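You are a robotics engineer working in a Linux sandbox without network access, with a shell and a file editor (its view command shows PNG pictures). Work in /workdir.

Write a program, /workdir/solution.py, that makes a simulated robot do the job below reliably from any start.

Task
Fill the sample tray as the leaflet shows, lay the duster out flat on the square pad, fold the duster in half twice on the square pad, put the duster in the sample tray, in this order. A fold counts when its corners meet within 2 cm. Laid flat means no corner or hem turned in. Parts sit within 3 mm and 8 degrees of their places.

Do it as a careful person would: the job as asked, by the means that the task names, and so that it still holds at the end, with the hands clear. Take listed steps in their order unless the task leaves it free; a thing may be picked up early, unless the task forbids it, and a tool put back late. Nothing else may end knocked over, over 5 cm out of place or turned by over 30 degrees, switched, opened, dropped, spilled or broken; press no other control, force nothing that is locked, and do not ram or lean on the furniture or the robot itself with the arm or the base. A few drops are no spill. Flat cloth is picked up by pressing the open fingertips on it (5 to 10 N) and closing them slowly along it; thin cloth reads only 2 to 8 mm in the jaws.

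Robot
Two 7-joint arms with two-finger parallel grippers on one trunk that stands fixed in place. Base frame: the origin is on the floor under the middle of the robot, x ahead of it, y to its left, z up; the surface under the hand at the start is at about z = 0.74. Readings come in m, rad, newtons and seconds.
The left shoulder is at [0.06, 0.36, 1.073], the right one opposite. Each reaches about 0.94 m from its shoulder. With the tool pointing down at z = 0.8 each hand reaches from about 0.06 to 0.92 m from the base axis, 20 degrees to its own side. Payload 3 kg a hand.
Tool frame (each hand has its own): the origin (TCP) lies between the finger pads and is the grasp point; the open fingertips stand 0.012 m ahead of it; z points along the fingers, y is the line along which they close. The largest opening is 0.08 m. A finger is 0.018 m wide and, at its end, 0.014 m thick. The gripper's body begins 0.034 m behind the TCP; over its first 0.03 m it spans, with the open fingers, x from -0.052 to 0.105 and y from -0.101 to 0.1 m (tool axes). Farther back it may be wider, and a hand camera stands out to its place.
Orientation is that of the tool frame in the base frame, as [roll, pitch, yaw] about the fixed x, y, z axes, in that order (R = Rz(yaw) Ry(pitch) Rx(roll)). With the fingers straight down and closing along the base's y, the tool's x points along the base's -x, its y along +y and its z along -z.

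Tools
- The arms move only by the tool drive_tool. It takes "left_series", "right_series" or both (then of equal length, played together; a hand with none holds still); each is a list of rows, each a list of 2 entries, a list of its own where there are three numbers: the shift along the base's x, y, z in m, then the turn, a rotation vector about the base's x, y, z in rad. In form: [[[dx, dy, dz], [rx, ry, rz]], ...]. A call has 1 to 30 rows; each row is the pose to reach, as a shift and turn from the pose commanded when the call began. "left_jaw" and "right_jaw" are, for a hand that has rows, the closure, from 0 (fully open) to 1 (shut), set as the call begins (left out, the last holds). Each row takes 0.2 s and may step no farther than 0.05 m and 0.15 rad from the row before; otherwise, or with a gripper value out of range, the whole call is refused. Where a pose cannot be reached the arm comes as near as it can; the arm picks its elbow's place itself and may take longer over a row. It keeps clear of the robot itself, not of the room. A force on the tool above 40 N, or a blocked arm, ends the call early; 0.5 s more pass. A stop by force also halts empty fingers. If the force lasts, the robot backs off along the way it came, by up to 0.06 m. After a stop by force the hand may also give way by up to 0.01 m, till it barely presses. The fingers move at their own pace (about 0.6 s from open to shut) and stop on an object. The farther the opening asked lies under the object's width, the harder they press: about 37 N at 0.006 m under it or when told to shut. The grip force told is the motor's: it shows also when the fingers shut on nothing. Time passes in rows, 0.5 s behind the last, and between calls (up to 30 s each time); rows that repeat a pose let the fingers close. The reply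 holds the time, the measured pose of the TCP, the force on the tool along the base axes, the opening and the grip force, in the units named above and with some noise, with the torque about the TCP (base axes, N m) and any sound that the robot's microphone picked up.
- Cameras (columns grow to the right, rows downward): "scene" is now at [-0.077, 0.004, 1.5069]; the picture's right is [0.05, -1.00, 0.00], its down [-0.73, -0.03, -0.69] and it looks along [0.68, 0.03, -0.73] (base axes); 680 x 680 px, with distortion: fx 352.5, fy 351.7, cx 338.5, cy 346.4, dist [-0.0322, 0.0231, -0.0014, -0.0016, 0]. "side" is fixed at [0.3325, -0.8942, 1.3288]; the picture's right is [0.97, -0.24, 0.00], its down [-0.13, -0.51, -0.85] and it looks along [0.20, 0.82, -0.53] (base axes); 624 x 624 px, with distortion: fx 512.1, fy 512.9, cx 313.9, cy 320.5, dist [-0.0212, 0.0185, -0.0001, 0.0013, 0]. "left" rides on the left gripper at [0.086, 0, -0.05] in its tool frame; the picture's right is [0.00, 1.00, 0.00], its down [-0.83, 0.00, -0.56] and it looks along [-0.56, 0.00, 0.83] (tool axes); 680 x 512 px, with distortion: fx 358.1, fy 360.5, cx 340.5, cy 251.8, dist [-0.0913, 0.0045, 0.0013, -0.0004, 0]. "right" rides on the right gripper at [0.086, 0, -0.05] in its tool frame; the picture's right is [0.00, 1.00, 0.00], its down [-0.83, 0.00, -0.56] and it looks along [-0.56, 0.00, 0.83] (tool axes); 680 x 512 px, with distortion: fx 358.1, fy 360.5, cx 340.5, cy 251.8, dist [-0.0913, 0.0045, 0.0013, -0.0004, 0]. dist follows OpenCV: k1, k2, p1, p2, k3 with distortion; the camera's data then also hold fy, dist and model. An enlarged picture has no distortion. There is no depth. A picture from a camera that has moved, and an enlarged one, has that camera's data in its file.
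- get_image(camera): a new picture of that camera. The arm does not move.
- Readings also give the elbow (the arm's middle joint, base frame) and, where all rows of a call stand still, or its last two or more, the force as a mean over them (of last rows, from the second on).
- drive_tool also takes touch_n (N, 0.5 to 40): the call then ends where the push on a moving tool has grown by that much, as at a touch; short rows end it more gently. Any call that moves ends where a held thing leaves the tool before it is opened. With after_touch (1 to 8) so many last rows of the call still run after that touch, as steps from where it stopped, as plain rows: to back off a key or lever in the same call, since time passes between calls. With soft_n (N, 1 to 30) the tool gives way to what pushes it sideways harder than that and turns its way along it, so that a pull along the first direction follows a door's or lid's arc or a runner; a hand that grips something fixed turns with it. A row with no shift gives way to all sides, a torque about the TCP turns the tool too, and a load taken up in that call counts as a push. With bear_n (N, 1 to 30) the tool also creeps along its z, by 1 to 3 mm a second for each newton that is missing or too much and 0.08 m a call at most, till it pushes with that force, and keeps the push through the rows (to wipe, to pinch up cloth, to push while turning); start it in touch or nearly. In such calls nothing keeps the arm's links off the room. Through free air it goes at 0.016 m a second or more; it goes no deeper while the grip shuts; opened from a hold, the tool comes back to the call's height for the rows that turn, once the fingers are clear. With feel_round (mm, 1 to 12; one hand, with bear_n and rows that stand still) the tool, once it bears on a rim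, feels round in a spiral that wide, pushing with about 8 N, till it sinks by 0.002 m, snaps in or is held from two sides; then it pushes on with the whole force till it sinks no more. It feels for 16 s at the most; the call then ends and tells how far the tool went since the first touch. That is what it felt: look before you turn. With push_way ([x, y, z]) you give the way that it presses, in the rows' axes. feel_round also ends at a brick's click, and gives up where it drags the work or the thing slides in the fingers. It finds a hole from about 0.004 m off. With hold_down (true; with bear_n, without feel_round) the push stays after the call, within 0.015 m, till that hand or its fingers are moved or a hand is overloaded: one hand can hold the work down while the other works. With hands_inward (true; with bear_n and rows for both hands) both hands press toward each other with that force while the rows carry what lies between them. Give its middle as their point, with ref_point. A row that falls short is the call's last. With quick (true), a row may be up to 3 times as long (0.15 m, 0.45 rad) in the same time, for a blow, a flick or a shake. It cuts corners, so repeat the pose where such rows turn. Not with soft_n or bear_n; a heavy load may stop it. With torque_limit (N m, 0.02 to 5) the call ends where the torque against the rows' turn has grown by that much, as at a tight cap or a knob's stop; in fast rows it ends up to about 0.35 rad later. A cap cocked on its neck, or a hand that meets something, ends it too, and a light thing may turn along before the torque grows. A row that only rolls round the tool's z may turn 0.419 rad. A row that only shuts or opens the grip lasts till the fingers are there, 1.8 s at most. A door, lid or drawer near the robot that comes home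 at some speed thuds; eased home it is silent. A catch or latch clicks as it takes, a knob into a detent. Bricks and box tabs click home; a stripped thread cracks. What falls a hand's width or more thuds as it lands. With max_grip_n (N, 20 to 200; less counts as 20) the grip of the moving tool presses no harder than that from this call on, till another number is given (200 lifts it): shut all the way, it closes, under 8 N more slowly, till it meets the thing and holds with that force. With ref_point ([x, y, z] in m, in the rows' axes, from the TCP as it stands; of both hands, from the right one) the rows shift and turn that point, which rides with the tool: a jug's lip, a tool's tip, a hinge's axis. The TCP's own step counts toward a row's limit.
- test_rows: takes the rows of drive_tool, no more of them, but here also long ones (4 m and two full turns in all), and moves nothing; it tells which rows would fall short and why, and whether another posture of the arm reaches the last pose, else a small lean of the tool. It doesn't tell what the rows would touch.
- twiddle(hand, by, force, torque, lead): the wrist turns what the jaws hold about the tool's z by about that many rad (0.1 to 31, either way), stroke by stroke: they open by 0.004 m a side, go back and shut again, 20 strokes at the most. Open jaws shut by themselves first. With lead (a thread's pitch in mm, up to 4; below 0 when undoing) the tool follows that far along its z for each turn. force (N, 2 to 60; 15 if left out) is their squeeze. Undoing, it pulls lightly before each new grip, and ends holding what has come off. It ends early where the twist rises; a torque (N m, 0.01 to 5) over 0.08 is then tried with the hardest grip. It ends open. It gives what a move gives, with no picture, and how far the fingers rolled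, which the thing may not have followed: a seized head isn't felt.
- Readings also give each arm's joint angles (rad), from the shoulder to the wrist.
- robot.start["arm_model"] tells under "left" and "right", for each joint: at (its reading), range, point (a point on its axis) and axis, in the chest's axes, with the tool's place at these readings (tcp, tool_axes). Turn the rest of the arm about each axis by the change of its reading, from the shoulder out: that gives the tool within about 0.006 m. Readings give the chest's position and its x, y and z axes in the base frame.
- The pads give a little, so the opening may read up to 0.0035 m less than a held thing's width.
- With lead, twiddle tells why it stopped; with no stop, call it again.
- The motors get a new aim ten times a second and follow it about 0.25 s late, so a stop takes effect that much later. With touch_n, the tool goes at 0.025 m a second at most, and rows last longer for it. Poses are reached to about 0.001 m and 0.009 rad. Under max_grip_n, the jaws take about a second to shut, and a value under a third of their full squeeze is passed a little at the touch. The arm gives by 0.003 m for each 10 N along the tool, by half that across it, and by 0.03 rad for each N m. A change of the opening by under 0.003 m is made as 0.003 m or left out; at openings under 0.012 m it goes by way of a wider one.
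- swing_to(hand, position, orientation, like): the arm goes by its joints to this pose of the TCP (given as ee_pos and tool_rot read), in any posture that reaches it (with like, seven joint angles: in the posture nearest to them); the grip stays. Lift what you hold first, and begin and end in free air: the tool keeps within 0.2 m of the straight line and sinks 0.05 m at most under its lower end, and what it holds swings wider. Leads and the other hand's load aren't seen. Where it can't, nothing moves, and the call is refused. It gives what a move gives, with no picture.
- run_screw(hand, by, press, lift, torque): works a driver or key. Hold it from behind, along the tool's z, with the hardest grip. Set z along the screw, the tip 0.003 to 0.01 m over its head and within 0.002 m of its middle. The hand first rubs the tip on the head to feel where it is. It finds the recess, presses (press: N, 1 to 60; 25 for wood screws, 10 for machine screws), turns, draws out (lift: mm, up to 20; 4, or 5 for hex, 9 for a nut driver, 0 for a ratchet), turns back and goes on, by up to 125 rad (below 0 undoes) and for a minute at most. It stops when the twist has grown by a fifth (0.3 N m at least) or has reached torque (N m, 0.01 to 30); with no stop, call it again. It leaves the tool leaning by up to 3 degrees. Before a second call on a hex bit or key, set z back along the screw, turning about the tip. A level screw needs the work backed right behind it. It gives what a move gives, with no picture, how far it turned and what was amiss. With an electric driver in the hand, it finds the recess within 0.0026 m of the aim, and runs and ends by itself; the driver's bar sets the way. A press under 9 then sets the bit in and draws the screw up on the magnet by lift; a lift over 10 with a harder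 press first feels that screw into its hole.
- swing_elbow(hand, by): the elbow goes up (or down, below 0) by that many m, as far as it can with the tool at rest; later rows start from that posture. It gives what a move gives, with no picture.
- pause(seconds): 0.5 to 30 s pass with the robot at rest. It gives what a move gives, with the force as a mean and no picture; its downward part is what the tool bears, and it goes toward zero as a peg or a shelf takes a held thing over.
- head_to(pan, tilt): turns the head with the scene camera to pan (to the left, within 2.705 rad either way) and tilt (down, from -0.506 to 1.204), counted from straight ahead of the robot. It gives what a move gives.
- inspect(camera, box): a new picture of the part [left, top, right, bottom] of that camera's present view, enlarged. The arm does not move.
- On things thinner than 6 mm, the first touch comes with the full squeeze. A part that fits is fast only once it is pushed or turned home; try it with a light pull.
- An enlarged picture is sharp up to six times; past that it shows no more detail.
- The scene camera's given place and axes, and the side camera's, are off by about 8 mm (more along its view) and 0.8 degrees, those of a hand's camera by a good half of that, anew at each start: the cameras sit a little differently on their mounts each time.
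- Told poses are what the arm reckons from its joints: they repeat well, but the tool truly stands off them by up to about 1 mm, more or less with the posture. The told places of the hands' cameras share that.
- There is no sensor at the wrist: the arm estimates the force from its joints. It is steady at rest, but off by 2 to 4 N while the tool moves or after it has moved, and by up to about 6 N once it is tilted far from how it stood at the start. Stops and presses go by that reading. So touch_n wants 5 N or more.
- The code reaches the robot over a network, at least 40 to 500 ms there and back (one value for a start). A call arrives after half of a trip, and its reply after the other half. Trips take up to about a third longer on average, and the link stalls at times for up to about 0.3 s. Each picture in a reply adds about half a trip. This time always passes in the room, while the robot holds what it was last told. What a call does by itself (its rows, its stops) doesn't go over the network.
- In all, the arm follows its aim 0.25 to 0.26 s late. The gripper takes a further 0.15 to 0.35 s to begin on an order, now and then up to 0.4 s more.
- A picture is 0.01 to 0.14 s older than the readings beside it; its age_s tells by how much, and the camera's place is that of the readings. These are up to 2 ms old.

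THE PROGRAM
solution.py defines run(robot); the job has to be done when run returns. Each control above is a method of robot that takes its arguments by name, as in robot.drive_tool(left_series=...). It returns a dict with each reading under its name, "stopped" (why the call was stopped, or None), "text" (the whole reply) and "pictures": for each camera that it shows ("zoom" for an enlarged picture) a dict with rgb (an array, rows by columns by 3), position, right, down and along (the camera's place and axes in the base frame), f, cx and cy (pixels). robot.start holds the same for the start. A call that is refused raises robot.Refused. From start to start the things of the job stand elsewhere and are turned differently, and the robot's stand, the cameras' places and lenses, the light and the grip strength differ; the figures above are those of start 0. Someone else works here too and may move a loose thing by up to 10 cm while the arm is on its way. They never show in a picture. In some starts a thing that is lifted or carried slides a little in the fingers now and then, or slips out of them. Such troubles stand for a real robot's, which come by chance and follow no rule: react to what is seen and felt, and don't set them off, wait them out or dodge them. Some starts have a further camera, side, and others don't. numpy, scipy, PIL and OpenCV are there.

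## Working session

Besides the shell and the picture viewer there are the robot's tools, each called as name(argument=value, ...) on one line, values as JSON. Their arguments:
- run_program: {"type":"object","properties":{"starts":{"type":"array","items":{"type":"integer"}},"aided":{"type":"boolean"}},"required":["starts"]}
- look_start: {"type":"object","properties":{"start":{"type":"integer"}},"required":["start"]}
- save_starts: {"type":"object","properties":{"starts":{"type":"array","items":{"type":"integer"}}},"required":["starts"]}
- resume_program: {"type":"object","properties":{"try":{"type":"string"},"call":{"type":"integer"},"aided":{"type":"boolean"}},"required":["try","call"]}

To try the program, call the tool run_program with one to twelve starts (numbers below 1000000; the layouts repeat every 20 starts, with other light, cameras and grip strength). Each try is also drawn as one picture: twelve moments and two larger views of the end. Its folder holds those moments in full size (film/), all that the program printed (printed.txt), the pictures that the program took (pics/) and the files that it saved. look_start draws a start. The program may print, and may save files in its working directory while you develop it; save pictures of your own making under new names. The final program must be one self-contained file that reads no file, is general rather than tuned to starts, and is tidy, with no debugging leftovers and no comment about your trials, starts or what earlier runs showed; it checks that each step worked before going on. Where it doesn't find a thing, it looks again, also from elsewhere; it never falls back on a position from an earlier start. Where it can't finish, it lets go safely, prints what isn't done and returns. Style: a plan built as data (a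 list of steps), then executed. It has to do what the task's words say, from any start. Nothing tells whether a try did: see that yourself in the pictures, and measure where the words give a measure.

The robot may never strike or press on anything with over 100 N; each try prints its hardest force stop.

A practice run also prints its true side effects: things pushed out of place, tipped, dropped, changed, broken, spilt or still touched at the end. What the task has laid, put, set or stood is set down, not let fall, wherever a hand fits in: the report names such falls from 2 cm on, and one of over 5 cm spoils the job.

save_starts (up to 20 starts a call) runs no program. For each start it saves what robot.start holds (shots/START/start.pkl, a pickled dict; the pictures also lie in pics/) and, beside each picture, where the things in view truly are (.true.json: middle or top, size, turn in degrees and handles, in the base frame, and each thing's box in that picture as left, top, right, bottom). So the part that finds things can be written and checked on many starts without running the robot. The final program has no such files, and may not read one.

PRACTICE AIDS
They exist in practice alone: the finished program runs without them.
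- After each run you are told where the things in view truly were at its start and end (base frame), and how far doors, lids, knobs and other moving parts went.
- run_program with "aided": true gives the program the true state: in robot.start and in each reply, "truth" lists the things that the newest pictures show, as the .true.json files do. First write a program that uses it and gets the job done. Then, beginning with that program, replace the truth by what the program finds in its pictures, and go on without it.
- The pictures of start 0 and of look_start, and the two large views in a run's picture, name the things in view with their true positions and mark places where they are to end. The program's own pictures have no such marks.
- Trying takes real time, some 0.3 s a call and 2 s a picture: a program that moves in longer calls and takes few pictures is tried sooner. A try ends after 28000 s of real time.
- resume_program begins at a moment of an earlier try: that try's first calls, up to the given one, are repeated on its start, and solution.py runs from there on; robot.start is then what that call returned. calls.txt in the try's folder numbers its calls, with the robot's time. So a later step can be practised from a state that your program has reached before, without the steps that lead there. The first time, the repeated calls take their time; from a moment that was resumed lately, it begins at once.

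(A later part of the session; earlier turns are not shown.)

View /workdir/view/a.png

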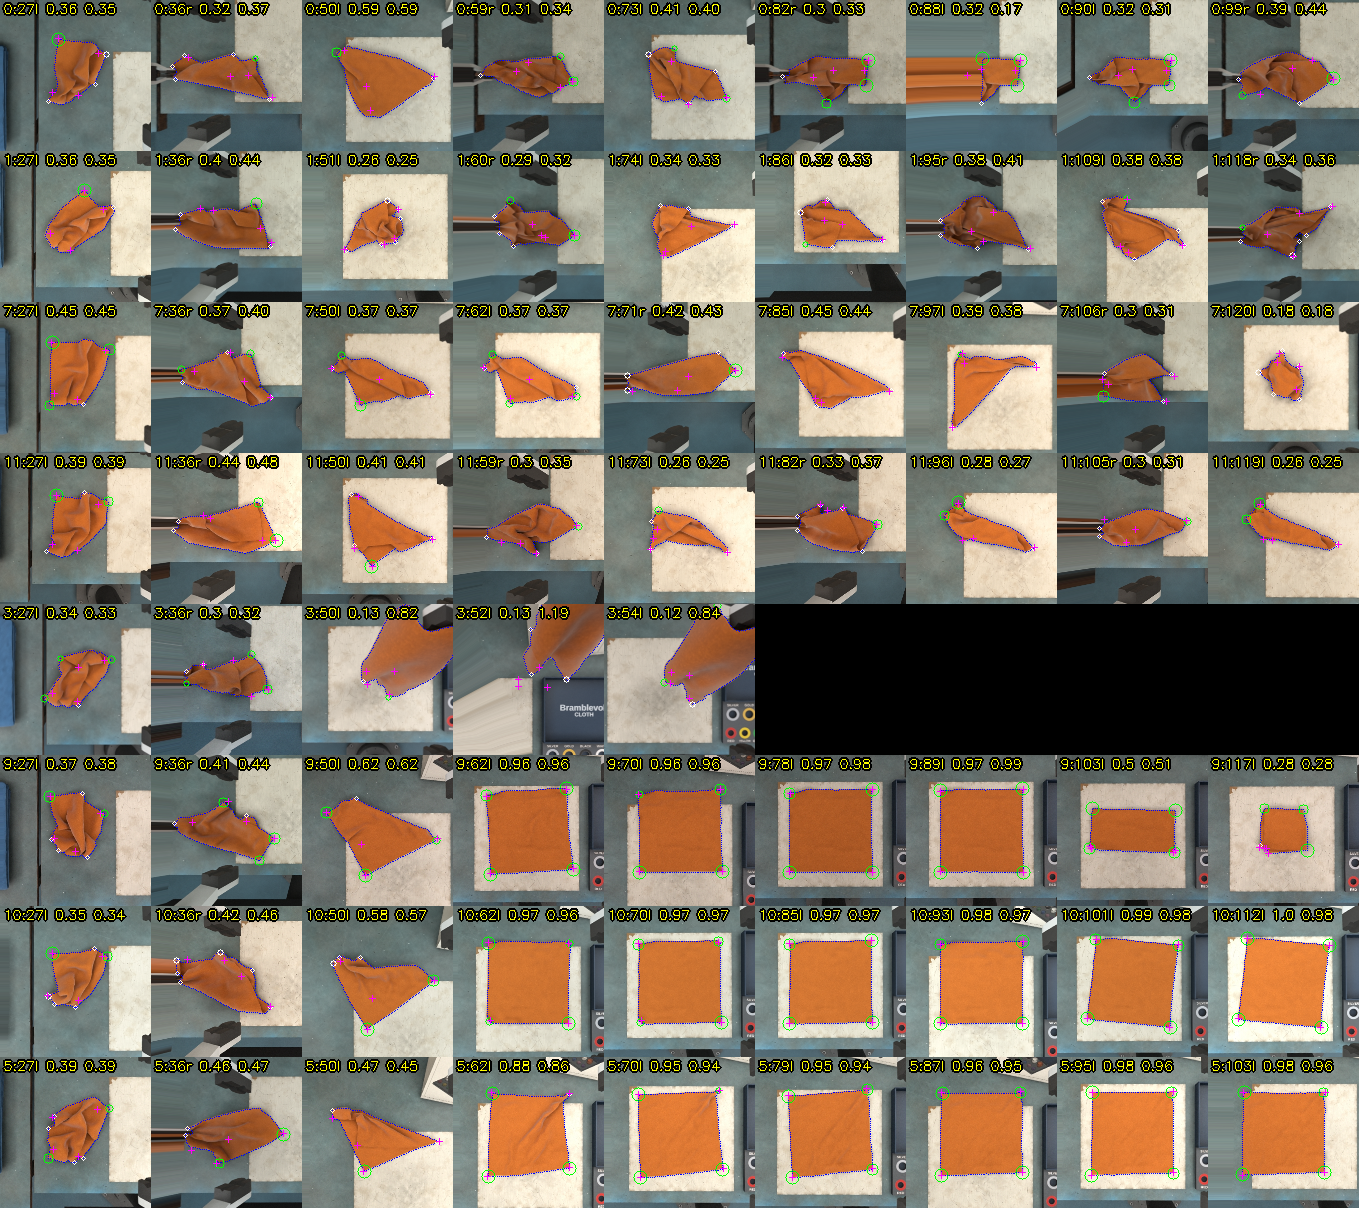

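```bash
cd /workdir; ls; ls src dev; wc -l src/*.py; cat src/a_base.py
```

```text
dev
pics
runs
shots
solution.py
src
start0
view
dev:
cal0.pkl
cal11.pkl
cal13.pkl
cal18.pkl
cal3.pkl
cal5.pkl
cal7.pkl
cal9.pkl
calL0.pkl
calL11.pkl
calL13.pkl
calL18.pkl
calL3.pkl
calL5.pkl
calL7.pkl
calL9.pkl
calR0.pkl
calR11.pkl
calR13.pkl
calR18.pkl
calR3.pkl
calR5.pkl
calR7.pkl
calR9.pkl
ctx.py
devlib.py
e1.py
e10.py
e2.py
e3.py
e4.py
e5.py
e6.py
e7.py
e8.py
e9.py
ends.py
g_old.py
geo1.py
geo2.py
h_old.py
h_ridge.py
l.sh
last.sh
ld.py
lib0.py
lib1.py
looks.py
mk.sh
mont.py
pics.py
rel.py
rs.sh
seq.py
show.sh
summ.py
t1.py
t2.py
t3.py
t4.py
t5.py
t6.py
t7.py
x.py
xlib.py
zoomc.py

src:
a_base.py
b_see.py
c_things.py
d_survey.py
e_parts.py
f_shape.py
g_cloth.py
h_fold.py
  291 src/a_base.py
   69 src/b_see.py
  182 src/c_things.py
   90 src/d_survey.py
  281 src/e_parts.py
  148 src/f_shape.py
  344 src/g_cloth.py
  132 src/h_fold.py
 1537 total
"""Fill the sample tray, lay the duster flat, fold it twice and put it in the tray."""
from collections import namedtuple
from itertools import product

import cv2
import numpy as np
from scipy import ndimage, optimize
from scipy.spatial.transform import Rotation

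HANDS = ("left", "right")
SHOULDER = {"left": np.array([0.06, 0.36, 1.073]), "right": np.array([0.06, -0.36, 1.073])}
OUTWARD = {"left": 1, "right": -1}
MAX_OPENING = 0.08
FINGERTIP = 0.012
CAMERA_MOUNT = np.array([0.086, 0.0, -0.05])
CAMERA_TILT = np.arctan2(0.563, 0.8265)
FINGERS_DOWN = Rotation.from_matrix(np.diag([-1.0, 1.0, -1.0]))
UP = np.array([0.0, 0.0, 1.0])
TABLE_Z = 0.74


class Trouble(Exception):
    """A step did not work out."""


# ---------------------------------------------------------------- geometry

def unit(v):
    v = np.asarray(v, float)
    return v / max(np.linalg.norm(v), 1e-12)


def heading(angle):
    return np.array([np.cos(angle), np.sin(angle)])


def bearing(v):
    return float(np.arctan2(v[1], v[0]))


def normal(v):
    return np.array([-v[1], v[0]])


def distance(a, b):
    return float(np.linalg.norm(np.asarray(a) - np.asarray(b)))


def nearest_angle(angle, to, period=2 * np.pi):
    return (angle - to + period / 2) % period - period / 2 + to


def at_height(xy, z):
    xy = np.asarray(xy, float)[..., :2]
    return np.concatenate([xy, np.broadcast_to(z, xy.shape[:-1])[..., None]], -1)


def placed(points, frame):
    """Points of a thing's own frame in the base frame; frame is (x, y, yaw)."""
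    c, s = np.cos(frame[2]), np.sin(frame[2])
    return np.asarray(points, float) @ np.array([[c, s], [-s, c]]) + np.asarray(frame[:2])


def within(frame, points):
    """Points of the base frame in a thing's own frame."""
    return placed(np.asarray(points)[..., :2] - frame[:2], (0, 0, -frame[2]))


class Pose(namedtuple("Pose", "position yaw lean")):
    """A tool pose: yaw 0 has the camera toward the robot, lean is the way the wrist is tipped (rad)."""

    def __new__(cls, position, yaw=0.0, lean=(0.0, 0.0)):
        return super().__new__(cls, np.array(position, float), float(yaw), np.array(lean, float))

    @property
    def rotation(self):
        tip = Rotation.from_rotvec([-self.lean[1], self.lean[0], 0.0])
        return tip * Rotation.from_euler("z", self.yaw) * FINGERS_DOWN

    def at(self, position):
        return Pose(position, self.yaw, self.lean)

    def shifted(self, shift):
        return self.at(self.position + shift)

    def level(self, z):
        return self.at(at_height(self.position, z))

    def toward(self, other, part):
        return Pose(*(a + (b - a) * part for a, b in zip(self, other)))


def easy_yaw(hand, position):
    """The yaw in the middle of the wrist's range at this place."""
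    return bearing(np.asarray(position)[:2] - SHOULDER[hand][:2]) - OUTWARD[hand] * np.pi / 4


def arm_span(hand, pose):
    """How far the wrist's middle stands from the shoulder."""
    tilt = np.linalg.norm(pose.lean)
    axis = np.array([*(pose.lean * np.sinc(tilt / np.pi)), np.cos(tilt)])
    flange = pose.position + 0.207 * axis - SHOULDER[hand]
    along = flange @ axis
    return float(np.hypot(np.linalg.norm(flange - along * axis) - 0.088, along))


def in_reach(hand, pose):
    return 0.215 < arm_span(hand, pose) < 0.704 and abs(pose.yaw - easy_yaw(hand, pose.position)) < 2.65


def eased(hand, pose, axis=None, most=0.8):
    """The pose, leaned as little as it takes to come within reach (only along axis, if given), or None."""
    way = unit(SHOULDER[hand][:2] - pose.position[:2]) if axis is None else axis
    leaned = (Pose(pose.position, pose.yaw, pose.lean + way * amount * sign)
              for amount in np.arange(0, most + 0.01, 0.02) for sign in (1, -1))
    return next((option for option in leaned if in_reach(hand, option)), None)


def in_steps(stations, step, turn):
    """Stations (each with a pose for every moving hand), with others put between them to keep the steps small."""
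    rows = stations[:1]
    for goals in stations[1:]:
        legs = list(zip(rows[-1], goals))
        count = max(1, *(int(np.ceil(max(distance(a.position, b.position) / step,
                                         np.hypot(a.yaw - b.yaw, distance(a.lean, b.lean)) / turn))) for a, b in legs))
        rows += [[a.toward(b, (i + 1) / count) for a, b in legs] for i in range(count)]
    return rows


def looking_pose(target, height, yaw=0.0, slant=0.0):
    """The pose from which a hand's camera looks at target, slant rad off the vertical."""
    pose = Pose(target, yaw, heading(yaw) * (CAMERA_TILT - slant))
    along = pose.rotation.apply([-np.sin(CAMERA_TILT), 0.0, np.cos(CAMERA_TILT)])
    return pose.shifted(-along * height - pose.rotation.apply(CAMERA_MOUNT))


# ---------------------------------------------------------------- pictures

class View:
    """A picture with its camera; error is the mount's shift and turn in the camera's own axes."""

    def __init__(self, picture, error=np.zeros(6)):
        self.picture = picture
        self.rgb = picture["rgb"]
        axes = np.column_stack([picture["right"], picture["down"], picture["along"]])
        self.position = np.asarray(picture["position"]) + axes @ error[:3]
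        self.axes = axes @ Rotation.from_rotvec(error[3:]).as_matrix()
        self.focus = np.array([picture["f"], picture.get("fy", picture["f"])])
        self.middle = np.array([picture["cx"], picture["cy"]])
        self.dist = np.asarray(picture.get("dist", np.zeros(5)), float)
        self.size = np.array(self.rgb.shape[1::-1])

    def _distort(self, q):
        k1, k2, p1, p2, k3 = self.dist
        x, y = q[..., 0], q[..., 1]
        r2 = np.minimum(x * x + y * y, 3.0)
        gain = 1 + r2 * (k1 + r2 * (k2 + r2 * k3))
        return np.stack([x * gain + 2 * p1 * x * y + p2 * (r2 + 2 * x * x),
                         y * gain + 2 * p2 * x * y + p1 * (r2 + 2 * y * y)], -1)

    def project(self, points):
        local = (np.asarray(points, float) - self.position) @ self.axes
        return self._distort(local[..., :2] / np.maximum(local[..., 2:], 1e-4)) * self.focus + self.middle

    def on_plane(self, pixels, z):
        seen = (np.asarray(pixels, float) - self.middle) / self.focus
        q = seen.copy()
        for _ in range(12):
            q += seen - self._distort(q)
        rays = at_height(q, 1.0) @ self.axes.T
        return self.position[:2] + rays[..., :2] * ((z - self.position[2]) / rays[..., 2:])

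    def shows(self, points, margin=2):
        pixels = self.project(points)
        return np.all((pixels >= margin) & (pixels <= self.size - 1 - margin), -1)

    def sample(self, points, image=None):
        """The picture's values at a grid (rows, columns, 3) of points."""
        pixels = self.project(points).clip(-9, 4000).astype(np.float32)
        image = self.rgb.astype(np.float32) if image is None else image
        return cv2.remap(image, pixels[..., 0], pixels[..., 1], cv2.INTER_LINEAR, borderMode=cv2.BORDER_REPLICATE)


class Grid:
    """A map of a level plane: rows run along x, columns along y."""

    def __init__(self, middle, half, cell):
        self.cell = cell
        self.origin = np.asarray(middle, float)[:2] - half
        self.shape = tuple(np.round(2 * np.broadcast_to(half, 2) / cell).astype(int) + 1)

    def points(self, z):
        return at_height(self.place(np.moveaxis(np.indices(self.shape), 0, -1)), z)

    def place(self, index):
        return self.origin + np.asarray(index) * self.cell

    def index(self, xy):
        return (np.asarray(xy)[..., :2] - self.origin) / self.cell


# ---------------------------------------------------------------- the robot

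class Body:
    """The robot's controls in terms of poses, with its newest readings."""

    def __init__(self, robot):
        self.robot = robot
        self.readings = dict(robot.start)
        self.pictures = dict(robot.start["pictures"])
        self.camera_error = {camera: np.zeros(6) for camera in HANDS + ("scene",)}

    def call(self, control, **arguments):
        try:
            reply = getattr(self.robot, control)(**arguments)
        except self.robot.Refused as refusal:
            raise Trouble(f"{control} was refused: {refusal}") from refusal
        self.readings.update(reply)
        return reply

    def pose(self, hand):
        position = self.readings[hand + "_ee_pos"]
        rotation = Rotation.from_euler("xyz", self.readings[hand + "_tool_rot"])
        wrist = -rotation.apply(UP)
        lean = unit(wrist[:2]) * np.arccos(np.clip(wrist[2], -1, 1))
        twist = Pose(position, 0.0, lean).rotation.inv() * rotation
        return Pose(position, nearest_angle(-twist.as_rotvec()[2], easy_yaw(hand, position)), lean)

    def opening(self, hand):
        return self.readings[hand + "_opening"]

    def force(self, hand):
        return np.array(self.readings[hand + "_wrist_force"])

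    def drive(self, routes, step=0.045, opening=None, settle=0, **options):
        """Take each hand through its list of poses, leaned where the reach asks for it; tells whether it got there."""
        hands = list(routes)
        start = [self.pose(hand) for hand in hands]
        rows = [[eased(hand, pose) or pose for hand, pose in zip(hands, row)]
                for row in in_steps([start, *zip(*routes.values())], step, 0.12)[1:]]
        rows = in_steps([start] + rows + rows[-1:] * settle, 0.049, 0.128)
        for first in range(0, len(rows) - 1, 30):
            part, arguments = rows[first + 1:first + 31], dict(options)
            for hand, origin, poses in zip(hands, rows[first], zip(*part)):
                arguments[hand + "_series"] = [[(pose.position - origin.position).tolist(),
                                                (pose.rotation * origin.rotation.inv()).as_rotvec().tolist()]
                                               for pose in poses]
                if opening is not None and first == 0:
                    arguments[hand + "_jaw"] = 1 - opening / MAX_OPENING
            stopped = self.call("drive_tool", **arguments)["stopped"]
            if stopped or any(distance(self.pose(hand).position, goal.position) > 0.012
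                              for hand, goal in zip(hands, part[-1])):
                return False
        return True

    def move(self, hand, *poses, **options):
        return self.drive({hand: poses}, **options)

    def stay(self, hands, rows=1, opening=None, **options):
        """Stand still while the fingers move or the tool bears down."""
        for hand in hands:
            options[hand + "_series"] = [[[0.0] * 3, [0.0] * 3]] * rows
            if opening is not None:
                options[hand + "_jaw"] = 1 - opening / MAX_OPENING
        return self.call("drive_tool", **options)

    def view(self, camera):
        self.pictures[camera] = self.call("get_image", camera=camera)["pictures"][camera]
        return View(self.pictures[camera], self.camera_error[camera])

    def camera(self, camera):
        """The camera as it stands now, with its last picture."""
        picture = dict(self.pictures[camera])
        if camera in HANDS:
            pose = self.pose(camera)
            sine, cosine = np.sin(CAMERA_TILT), np.cos(CAMERA_TILT)
            right, down, along = pose.rotation.apply([[0, 1, 0], [-cosine, 0, -sine], [-sine, 0, cosine]])
            picture.update(position=pose.position + pose.rotation.apply(CAMERA_MOUNT),
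                           right=right, down=down, along=along)
        return View(picture, self.camera_error[camera])

    def close_up(self, camera, point, radius):
        """An enlarged picture of what lies within radius of point."""
        now = self.camera(camera)
        zoom = np.clip(now.size[1] * distance(point, now.position) / (2 * radius * now.focus[0]), 1.05, 5.9)
        half = now.size / zoom / 2
        middle = np.clip(now.project(point), half, now.size - half)
        box = [int(v) for v in np.concatenate([middle - half, middle + half])]
        return View(self.call("inspect", camera=camera, box=box)["pictures"]["zoom"], self.camera_error[camera])
```

```bash
cd /workdir; cat src/g_cloth.py
```

```text
# ---------------------------------------------------------------- handling the duster

PRESS_Z = TABLE_Z + 0.020
HOVER_Z = TABLE_Z + 0.060
X, Y = np.eye(2)

# inset: from the cloth's edge to the middle between the fingers; least: the opening that shows a good hold.
Pinch = namedtuple("Pinch", "opening inset force least")
HEAP_PINCH = Pinch(opening=0.035, inset=0.014, force=8, least=0.0008)
EDGE_PINCH = Pinch(opening=0.032, inset=0.009, force=7, least=0.0008)
RIDGE_PINCH = Pinch(opening=0.040, inset=0.022, force=8, least=0.0008)
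DOUBLE_RIDGE_PINCH = Pinch(opening=0.062, inset=0.060, force=12, least=0.0026)
PACKET_PINCH = Pinch(opening=0.046, inset=0.016, force=12, least=0.0026)

# length: of the cloth under the hands; travel: of the hands as they come down; low, lean: how they end.
Landing = namedtuple("Landing", "length travel low lean")
SHEET_LANDING = Landing(length=0.256, travel=0.31, low=0.033, lean=0.38)
SPREAD_LANDING = Landing(length=0.23, travel=0.27, low=0.033, lean=0.3)
FOLD_LANDING = Landing(length=0.122, travel=0.15, low=0.028, lean=0.35)


def home(job):
    """The frame in which the duster is to lie: on the pad, a little toward where both hands work best."""
    return np.array([*placed((np.clip(0.55 - job.pad[0], -0.018, 0.018), 0.0), job.pad), job.pad[2]])


def workable(job, hand, pose, opening):
    """The pose, tilted into reach with the fingertips level; None if it is out of reach or close to other things."""
    pose = eased(hand, pose, heading(pose.yaw), most=0.4)
    apart = pose and box_gap(job.tray, TRAY_HALF, pose.position) > 0.025 + opening / 2
    return pose if apart and clearance(job, pose, opening, None) > 0 else None


def one_hand(hand, place, closing, like=None):
    """A pose at place whose fingers close along a direction."""
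    like = easy_yaw(hand, place) if like is None else like
    return Pose(at_height(place, PRESS_Z), nearest_angle(bearing(closing) + np.pi / 2, like, np.pi))


def in_line(middle, along, span, z=PRESS_Z):
    """Poses for both hands, back to back and span apart along a direction that runs from the right to the left one."""
    yaw = nearest_angle(bearing(along), np.pi / 2)
    return {hand: Pose(at_height(middle + along * OUTWARD[hand] * span / 2, z), yaw - np.pi * (hand == "left"))
            for hand in HANDS}


def by_hand(stations):
    return {hand: [station[hand] for station in stations] for hand in stations[0]}


def hand_span(job):
    return distance(*(job.body.pose(hand).position for hand in HANDS))


def holds(job, hand, least=0.0008):
    return least < job.body.opening(hand) < 0.02


def press(job, poses, opening, force, slant=None):
    """Bring the fingertips down on the cloth; with slant, they stroke onto it along that shift (one for each hand)."""
    slant = slant or dict.fromkeys(poses, np.zeros(2))
    stations = [{hand: pose.shifted(at_height(-slant[hand] * back, high)) for hand, pose in poses.items()}
                for back, high in ((1.0, 0.045), (1.0, 0.012), (0.3, 0.004), (0.0, 0.0))]
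    rise(job, poses, HOVER_Z)
    if not (job.body.drive(by_hand(stations[:1]), opening=opening) and job.body.drive(by_hand(stations[1:]), step=0.017)):
        raise Trouble("the hands cannot get down to the duster")
    job.body.stay(poses, 7, bear_n=force)


def pinch(job, poses, how):
    """Press the open fingertips on the cloth and close them slowly along it."""
    body, poses = job.body, {hand: workable(job, hand, pose, how.opening) for hand, pose in poses.items()}
    if not all(poses.values()):
        raise Trouble("the duster cannot be pinched where it lies")
    press(job, poses, how.opening, how.force)
    body.stay(poses, 3, opening=0.0, bear_n=how.force)
    body.drive({hand: [body.pose(hand).shifted(UP * 0.012)] for hand in poses}, step=0.006, opening=0.0)
    if not all(holds(job, hand, how.least) for hand in poses):
        raise Trouble("the pinch did not take the cloth")


def carry(job, stations, step=0.03, settle=0):
    """Move the hands that hold the cloth."""
    if not job.body.drive(by_hand(stations), step=step, settle=settle):
        raise Trouble("the duster slipped or the hands were stopped")
    if not all(holds(job, hand) for hand in stations[0]):
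        raise Trouble("the duster slipped")


def land(job, lifted, ends, way, how):
    """Lift the cloth till it hangs, then draw it out along a direction, shallow at first so that no hem turns under."""
    def station(part, high):
        return {hand: Pose(at_height(pose.position[:2] + way * how.travel * (part - 1), TABLE_Z + high),
                           pose.yaw, way * how.lean * max(part, 0)) for hand, pose in ends.items()}

    carry(job, [lifted, station(-0.05, how.length + 0.025)], settle=3)
    carry(job, [station(part, how.length - (how.length - how.low) * part ** 2) for part in np.linspace(0, 1, 9)], 0.025)


def drag(job, ends, force=4):
    """Move the hands that press on the cloth."""
    job.body.drive({hand: [pose.level(job.body.pose(hand).position[2])] for hand, pose in ends.items()},
                   step=0.015, bear_n=force)
    rise(job, ends, HOVER_Z)


def let_go(job, hands, opening=0.035):
    job.body.stay(hands, 2, opening=opening)
    rise(job, hands, HOVER_Z + 0.01)


def lay_aside(job):
    """After a mishap: lower what is still held onto the pad and let go."""
    holding = [hand for hand in HANDS if holds(job, hand)]
    routes = {hand: [job.body.pose(hand)] for hand in holding}
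    if len(holding) == 1 and routes[holding[0]][0].position[2] > HOVER_Z:
        pose = routes[holding[0]][0]
        park(job, *set(HANDS) - set(holding))
        routes[holding[0]] = [pose.at(at_height(job.pad + [0, 0.03, 0], pose.position[2]))]
    if holding:
        job.body.drive({hand: poses + [poses[-1].level(min(poses[-1].position[2], TABLE_Z + 0.04))]
                        for hand, poses in routes.items()}, step=0.03)
        let_go(job, holding)
    rise(job, HANDS, HOVER_Z)


# ---------------------------------------------------------------- opening the duster out

def hem_spots(shape):
    """Indices into the outline that are likely to lie on a hem, a little way from a corner; the likeliest first."""
    options = []
    for corner, way in product(shape.corners, (1, -1)):
        straight = distance(shape.straight_from(corner, way, 0.006), corner.place)
        along = np.clip(straight - 0.015, 0.045, 0.075)
        worth = corner.clean + 4 * min(straight, 0.09) - (straight > DUSTER_SIDE)
        options.append((-worth, int(corner.index + way * along / shape.STEP) % len(shape.points)))
    return [index for _, index in sorted(options)] + list(range(0, len(shape.points), 20))


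def lift_and_trail(job, shape, attempt):
    """Hang the duster from the left hand and lay it down in a trail, whose tip is a corner."""
    poses = [one_hand("left", shape.points[i] + shape.inward(i) * HEAP_PINCH.inset, shape.inward(i))
             for i in hem_spots(shape)]
    poses = [pose for pose in poses if workable(job, "left", pose, HEAP_PINCH.opening)]
    if not poses:
        raise Trouble("the duster is out of reach")
    pose = poses[attempt // 2 % min(3, len(poses))]
    pinch(job, {"left": pose}, HEAP_PINCH)
    x, y = np.clip(job.pad[0] - 0.05, 0.43, 0.52), job.pad[1]
    yaw = nearest_angle(-np.pi / 2, pose.yaw)
    carry(job, [{"left": station} for station in (
        Pose(at_height((pose.position[:2] + shape.middle) / 2, TABLE_Z + 0.21), pose.yaw),
        Pose(at_height(shape.middle, TABLE_Z + 0.41), pose.yaw), Pose([x, y - 0.09, TABLE_Z + 0.41], yaw))],
        step=0.04, settle=3)
    carry(job, [{"left": Pose([x, y + aside, TABLE_Z + high], yaw)}
                for aside, high in ((-0.08, 0.35), (0.03, 0.29), (0.26, 0.07), (0.32, 0.045))])


def spread_across(job):
    """Take the trail's tip too, stretch the duster between the hands and lay it down so that a hem faces the robot."""
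    held = job.body.pose("left").position[:2]
    view = look_from(job, "right", looking_pose(at_height(held - [0, 0.27], TABLE_Z), 0.30, np.pi / 2, 0.35))
    shape = duster_shape(view, held - [0, 0.2], 0.25)
    if shape is None:
        raise Trouble("the duster's trail is not in sight")
    tip = shape.points[np.argmax(np.linalg.norm(shape.points - held, axis=1))]
    inward = unit(shape.points[np.linalg.norm(shape.points - tip, axis=1) < 0.04].mean(0) - tip)
    pose = one_hand("right", tip + inward * 0.018, normal(inward), np.pi / 2)
    pinch(job, {"right": pose}, HEAP_PINCH)
    way, end = heading(-0.4), np.array([max(job.pad[0] + 0.04, 0.62), job.pad[1] + 0.05])
    start, span = end - way * SPREAD_LANDING.travel, max(distance(held, pose.position[:2]) - 0.02, 0.16)
    carry(job, [{hand: job.body.pose(hand).level(TABLE_Z + 0.13) for hand in HANDS},
                in_line(start, normal(way), span, TABLE_Z + 0.26)])
    job.body.drive(by_hand([in_line(start, normal(way), 0.40, TABLE_Z + 0.26)]), step=0.005, touch_n=5)
    span = hand_span(job) - 0.008
    land(job, in_line(start, normal(way), span, TABLE_Z + 0.26), in_line(end, normal(way), span), way, SPREAD_LANDING)
    let_go(job, HANDS)
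    return end - way * 0.09


def best_edge(job, shape):
    """Poses for pinching the straight edge that is most likely a whole hem, and its inward way; or None."""
    options = []
    for corner, way, turn in product(shape.corners, (1, -1), (1, -1)):
        end = shape.straight_from(corner, way)
        length, along = distance(end, corner.place), unit(end - corner.place)
        partners = [other.clean for other in shape.corners if distance(other.place, end) < 0.02]
        is_hem = corner.clean > 0.25 and length > 0.17 or partners and 0.23 < length < DUSTER_SIDE + 0.005
        inward = normal(along) * way
        poses = in_line((corner.place + end) / 2 + inward * EDGE_PINCH.inset, along * turn, length - 0.028)
        if is_hem and along[1] * turn > (0.5 if length < 0.24 else 0.25) and \
                all(workable(job, hand, pose, EDGE_PINCH.opening) for hand, pose in poses.items()):
            worth = length + 0.1 * (corner.clean + max(partners, default=0)) + 0.03 * along[1] * turn
            options.append((worth, poses, inward))
    return max(options, key=lambda option: option[0])[1:] if options else None


def lay_out(job, poses, inward):
    """Lift the duster by an edge and draw it down onto the pad, the other side up, which undoes the pinch's crease."""
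    pinch(job, poses, EDGE_PINCH)
    right, left = (poses[hand].position[:2] for hand in ("right", "left"))
    along, span, travel = unit(left - right), distance(left, right), SHEET_LANDING.travel
    way = X * np.sign(inward @ -normal(along))
    start = np.clip(home(job)[:2] + way * (0.125 - travel), [0.31, -np.inf], [0.82, np.inf])
    land(job, in_line((left + right) / 2 + inward * 0.05, along, span, TABLE_Z + 0.2),
         in_line(start + way * travel, Y, span), way, SHEET_LANDING)
    let_go(job, HANDS)


# ---------------------------------------------------------------- smoothing the duster

def inside(shape, spot, depth=0.016):
    """A spot of the shape's frame, drawn toward the middle till it lies on the cloth."""
    return next((spot * part for part in np.arange(1, 0.3, -0.03)
                 if shape.depth(placed(spot * part, shape.frame)) > depth), spot * 0.3)


def comb(job, shape, goal):
    """Draw the duster forward or back by its two leading corners, which unrolls what is turned under behind."""
    way = np.sign(goal[0] - shape.frame[0]) or 1.0
    short = DUSTER_SIDE / 2 - shape.half
    spots = {hand: inside(shape, (shape.half - 0.024) * [way, OUTWARD[hand]]) for hand in HANDS}
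    starts = {hand: Pose(at_height(placed(spot, shape.frame), PRESS_Z), -OUTWARD[hand] * np.pi / 2 + shape.frame[2])
              for hand, spot in spots.items()}
    wider = np.clip(short[1], 0.0, 0.010) + 0.001
    ends = {hand: Pose(at_height(placed(spot + [way * short[0], OUTWARD[hand] * wider], goal), PRESS_Z),
                       -OUTWARD[hand] * np.pi / 2 + goal[2]) for hand, spot in spots.items()}
    if min(box_gap(job.tray, TRAY_HALF, pose.position) for pose in starts.values()) < 0.03:
        raise Trouble("the duster lies too close to the tray")
    press(job, starts, 0.0, 4, {hand: np.array([way * 0.035, OUTWARD[hand] * 0.02]) for hand in HANDS})
    drag(job, ends)


def draw_sideways(job, shape, goal):
    """Draw the duster left or right by its leading edge."""
    way = np.sign(goal[1] - shape.frame[1]) or 1.0
    spot = Y * way * (shape.half[1] - 0.03)
    start = Pose(at_height(placed(spot, shape.frame), PRESS_Z), shape.frame[2] - np.pi / 2)
    end = Pose(at_height(placed(Y * way * (DUSTER_SIDE / 2 - 0.03), goal), PRESS_Z), goal[2] - np.pi / 2)
    if box_gap(job.tray, TRAY_HALF, start.position) < 0.03:
        raise Trouble("the duster lies too close to the tray")
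    press(job, {"left": start}, MAX_OPENING, 5)
    drag(job, {"left": end}, 5)


def brush(job, shape, axis):
    """Sweep the fingertips outward over two opposite edges, just above the cloth, which turns hems out."""
    for way, share in product((1, -1), (1, -1)):
        out = placed(axis * way, (0, 0, shape.frame[2]))
        edge = placed(axis * way * shape.half + normal(axis) * share * (shape.half @ np.abs(normal(axis)) - 0.062), shape.frame)
        start, end = (one_hand("left", edge + out * ahead, normal(out), -0.8) for ahead in (-0.06, 0.03))
        end = eased("left", end, heading(end.yaw), 0.4)
        if end and clearance(job, end, MAX_OPENING, None) > 0.002:
            start = end.at(start.position)
            job.body.move("left", start.level(HOVER_Z), opening=MAX_OPENING)
            job.body.move("left", start, end, end.level(HOVER_Z), step=0.02)


def iron_corners(job, shape):
    """Stroke each blunt corner outward, just above the cloth, and press its crease flat."""
    for way, tip in zip(SQUARE, shape.tips):
        corner, out = placed(way * shape.half, shape.frame), unit(placed(way, (0, 0, shape.frame[2])))
        end = eased("left", one_hand("left", corner - out * 0.012, out))
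        if tip.clean < 0.55 and end and workable(job, "left", end, 0.0):
            start = end.at(at_height(corner - out * (0.045 + 2 * max(0.0, -shape.depth(corner))), PRESS_Z + 0.003))
            press(job, {"left": start}, 0.0, 4)
            z = job.body.pose("left").position[2] + 0.003
            job.body.move("left", start.level(z), end.level(z), step=0.01)
            job.body.stay(["left"], 7, bear_n=10)
            job.body.move("left", end.shifted(at_height(out * 0.004, 0.045)))


def comb_lengthwise(job, shape):
    comb(job, shape, home(job) + [0.07 if job.pad[0] < 0.57 else -0.065, 0, 0])


def comb_sideways(job, shape):
    draw_sideways(job, shape, home(job) + [0, 0.07, 0])


def brush_lengthwise(job, shape):
    brush(job, shape, X)


def brush_sideways(job, shape):
    brush(job, shape, Y)


def is_flat(shape):
    """Whether the outline is the whole square, with sharp corners and straight hems."""
    return (shape.spread > 0.955 and shape.sides.min() > DUSTER_SIDE - 0.011 and shape.notch < 0.011
            and min(tip.clean for tip in shape.tips) > 0.35)


def is_squarish(shape):
    return shape.spread > 0.8 and shape.spread * DUSTER_SIDE ** 2 > 0.88 * 4 * shape.half.prod()


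def on_pad(job, shape):
    return box_gap(job.pad, PAD_HALF, shape.points).max() < -0.003


def next_smoothing(shape, done):
    """The smoothing move that this shape calls for, the least tried one first."""
    short = shape.sides < DUSTER_SIDE - 0.009
    lengthwise, sideways = short[[0, 2]].any() or not short.any(), short[[1, 3]].any() or not short.any()
    blunt = min(tip.clean for tip in shape.tips) < 0.45 and shape.spread > 0.92
    moves = [move for move, wanted in ((iron_corners, blunt), (comb_lengthwise, lengthwise), (comb_sideways, sideways),
                                       (brush_lengthwise, lengthwise), (brush_sideways, sideways)) if wanted]
    return min(moves, key=done.count)


def lay_flat(job):
    """Open the duster out and smooth it till it lies flat on the pad."""
    near, smoothed, layings, trails = spot_duster(job), [], 0, 0
    for _ in range(45):
        shape = look_at_duster(job, near)
        near, off = job.pad[:2], shape.frame - home(job)
        if is_flat(shape) and on_pad(job, shape):
            return
        try:
            if is_squarish(shape) and abs(off[1]) > max(abs(off[0]), 0.03):
                draw_sideways(job, shape, home(job))
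            elif is_squarish(shape) and (is_flat(shape) or abs(off[0]) > 0.04):
                comb(job, shape, home(job))
            elif is_squarish(shape) and len(smoothed) < 5:
                smoothed.append(next_smoothing(shape, smoothed))
                print('  DO', smoothed[-1].__name__)
                smoothed[-1](job, shape)
            elif layings < (4 if shape.spread > 0.62 else 1) and (edge := best_edge(job, shape)):
                smoothed, layings = [], layings + 1
                print('  DO lay')
                lay_out(job, *edge)
            else:
                smoothed, layings, trails = [], 0, trails + 1
                print('  DO trail')
                lift_and_trail(job, shape, trails - 1)
                near = spread_across(job)
        except Trouble as trouble:
            print("Laying the duster out:", trouble)
            lay_aside(job)
    raise Trouble("it will not lie flat")
```

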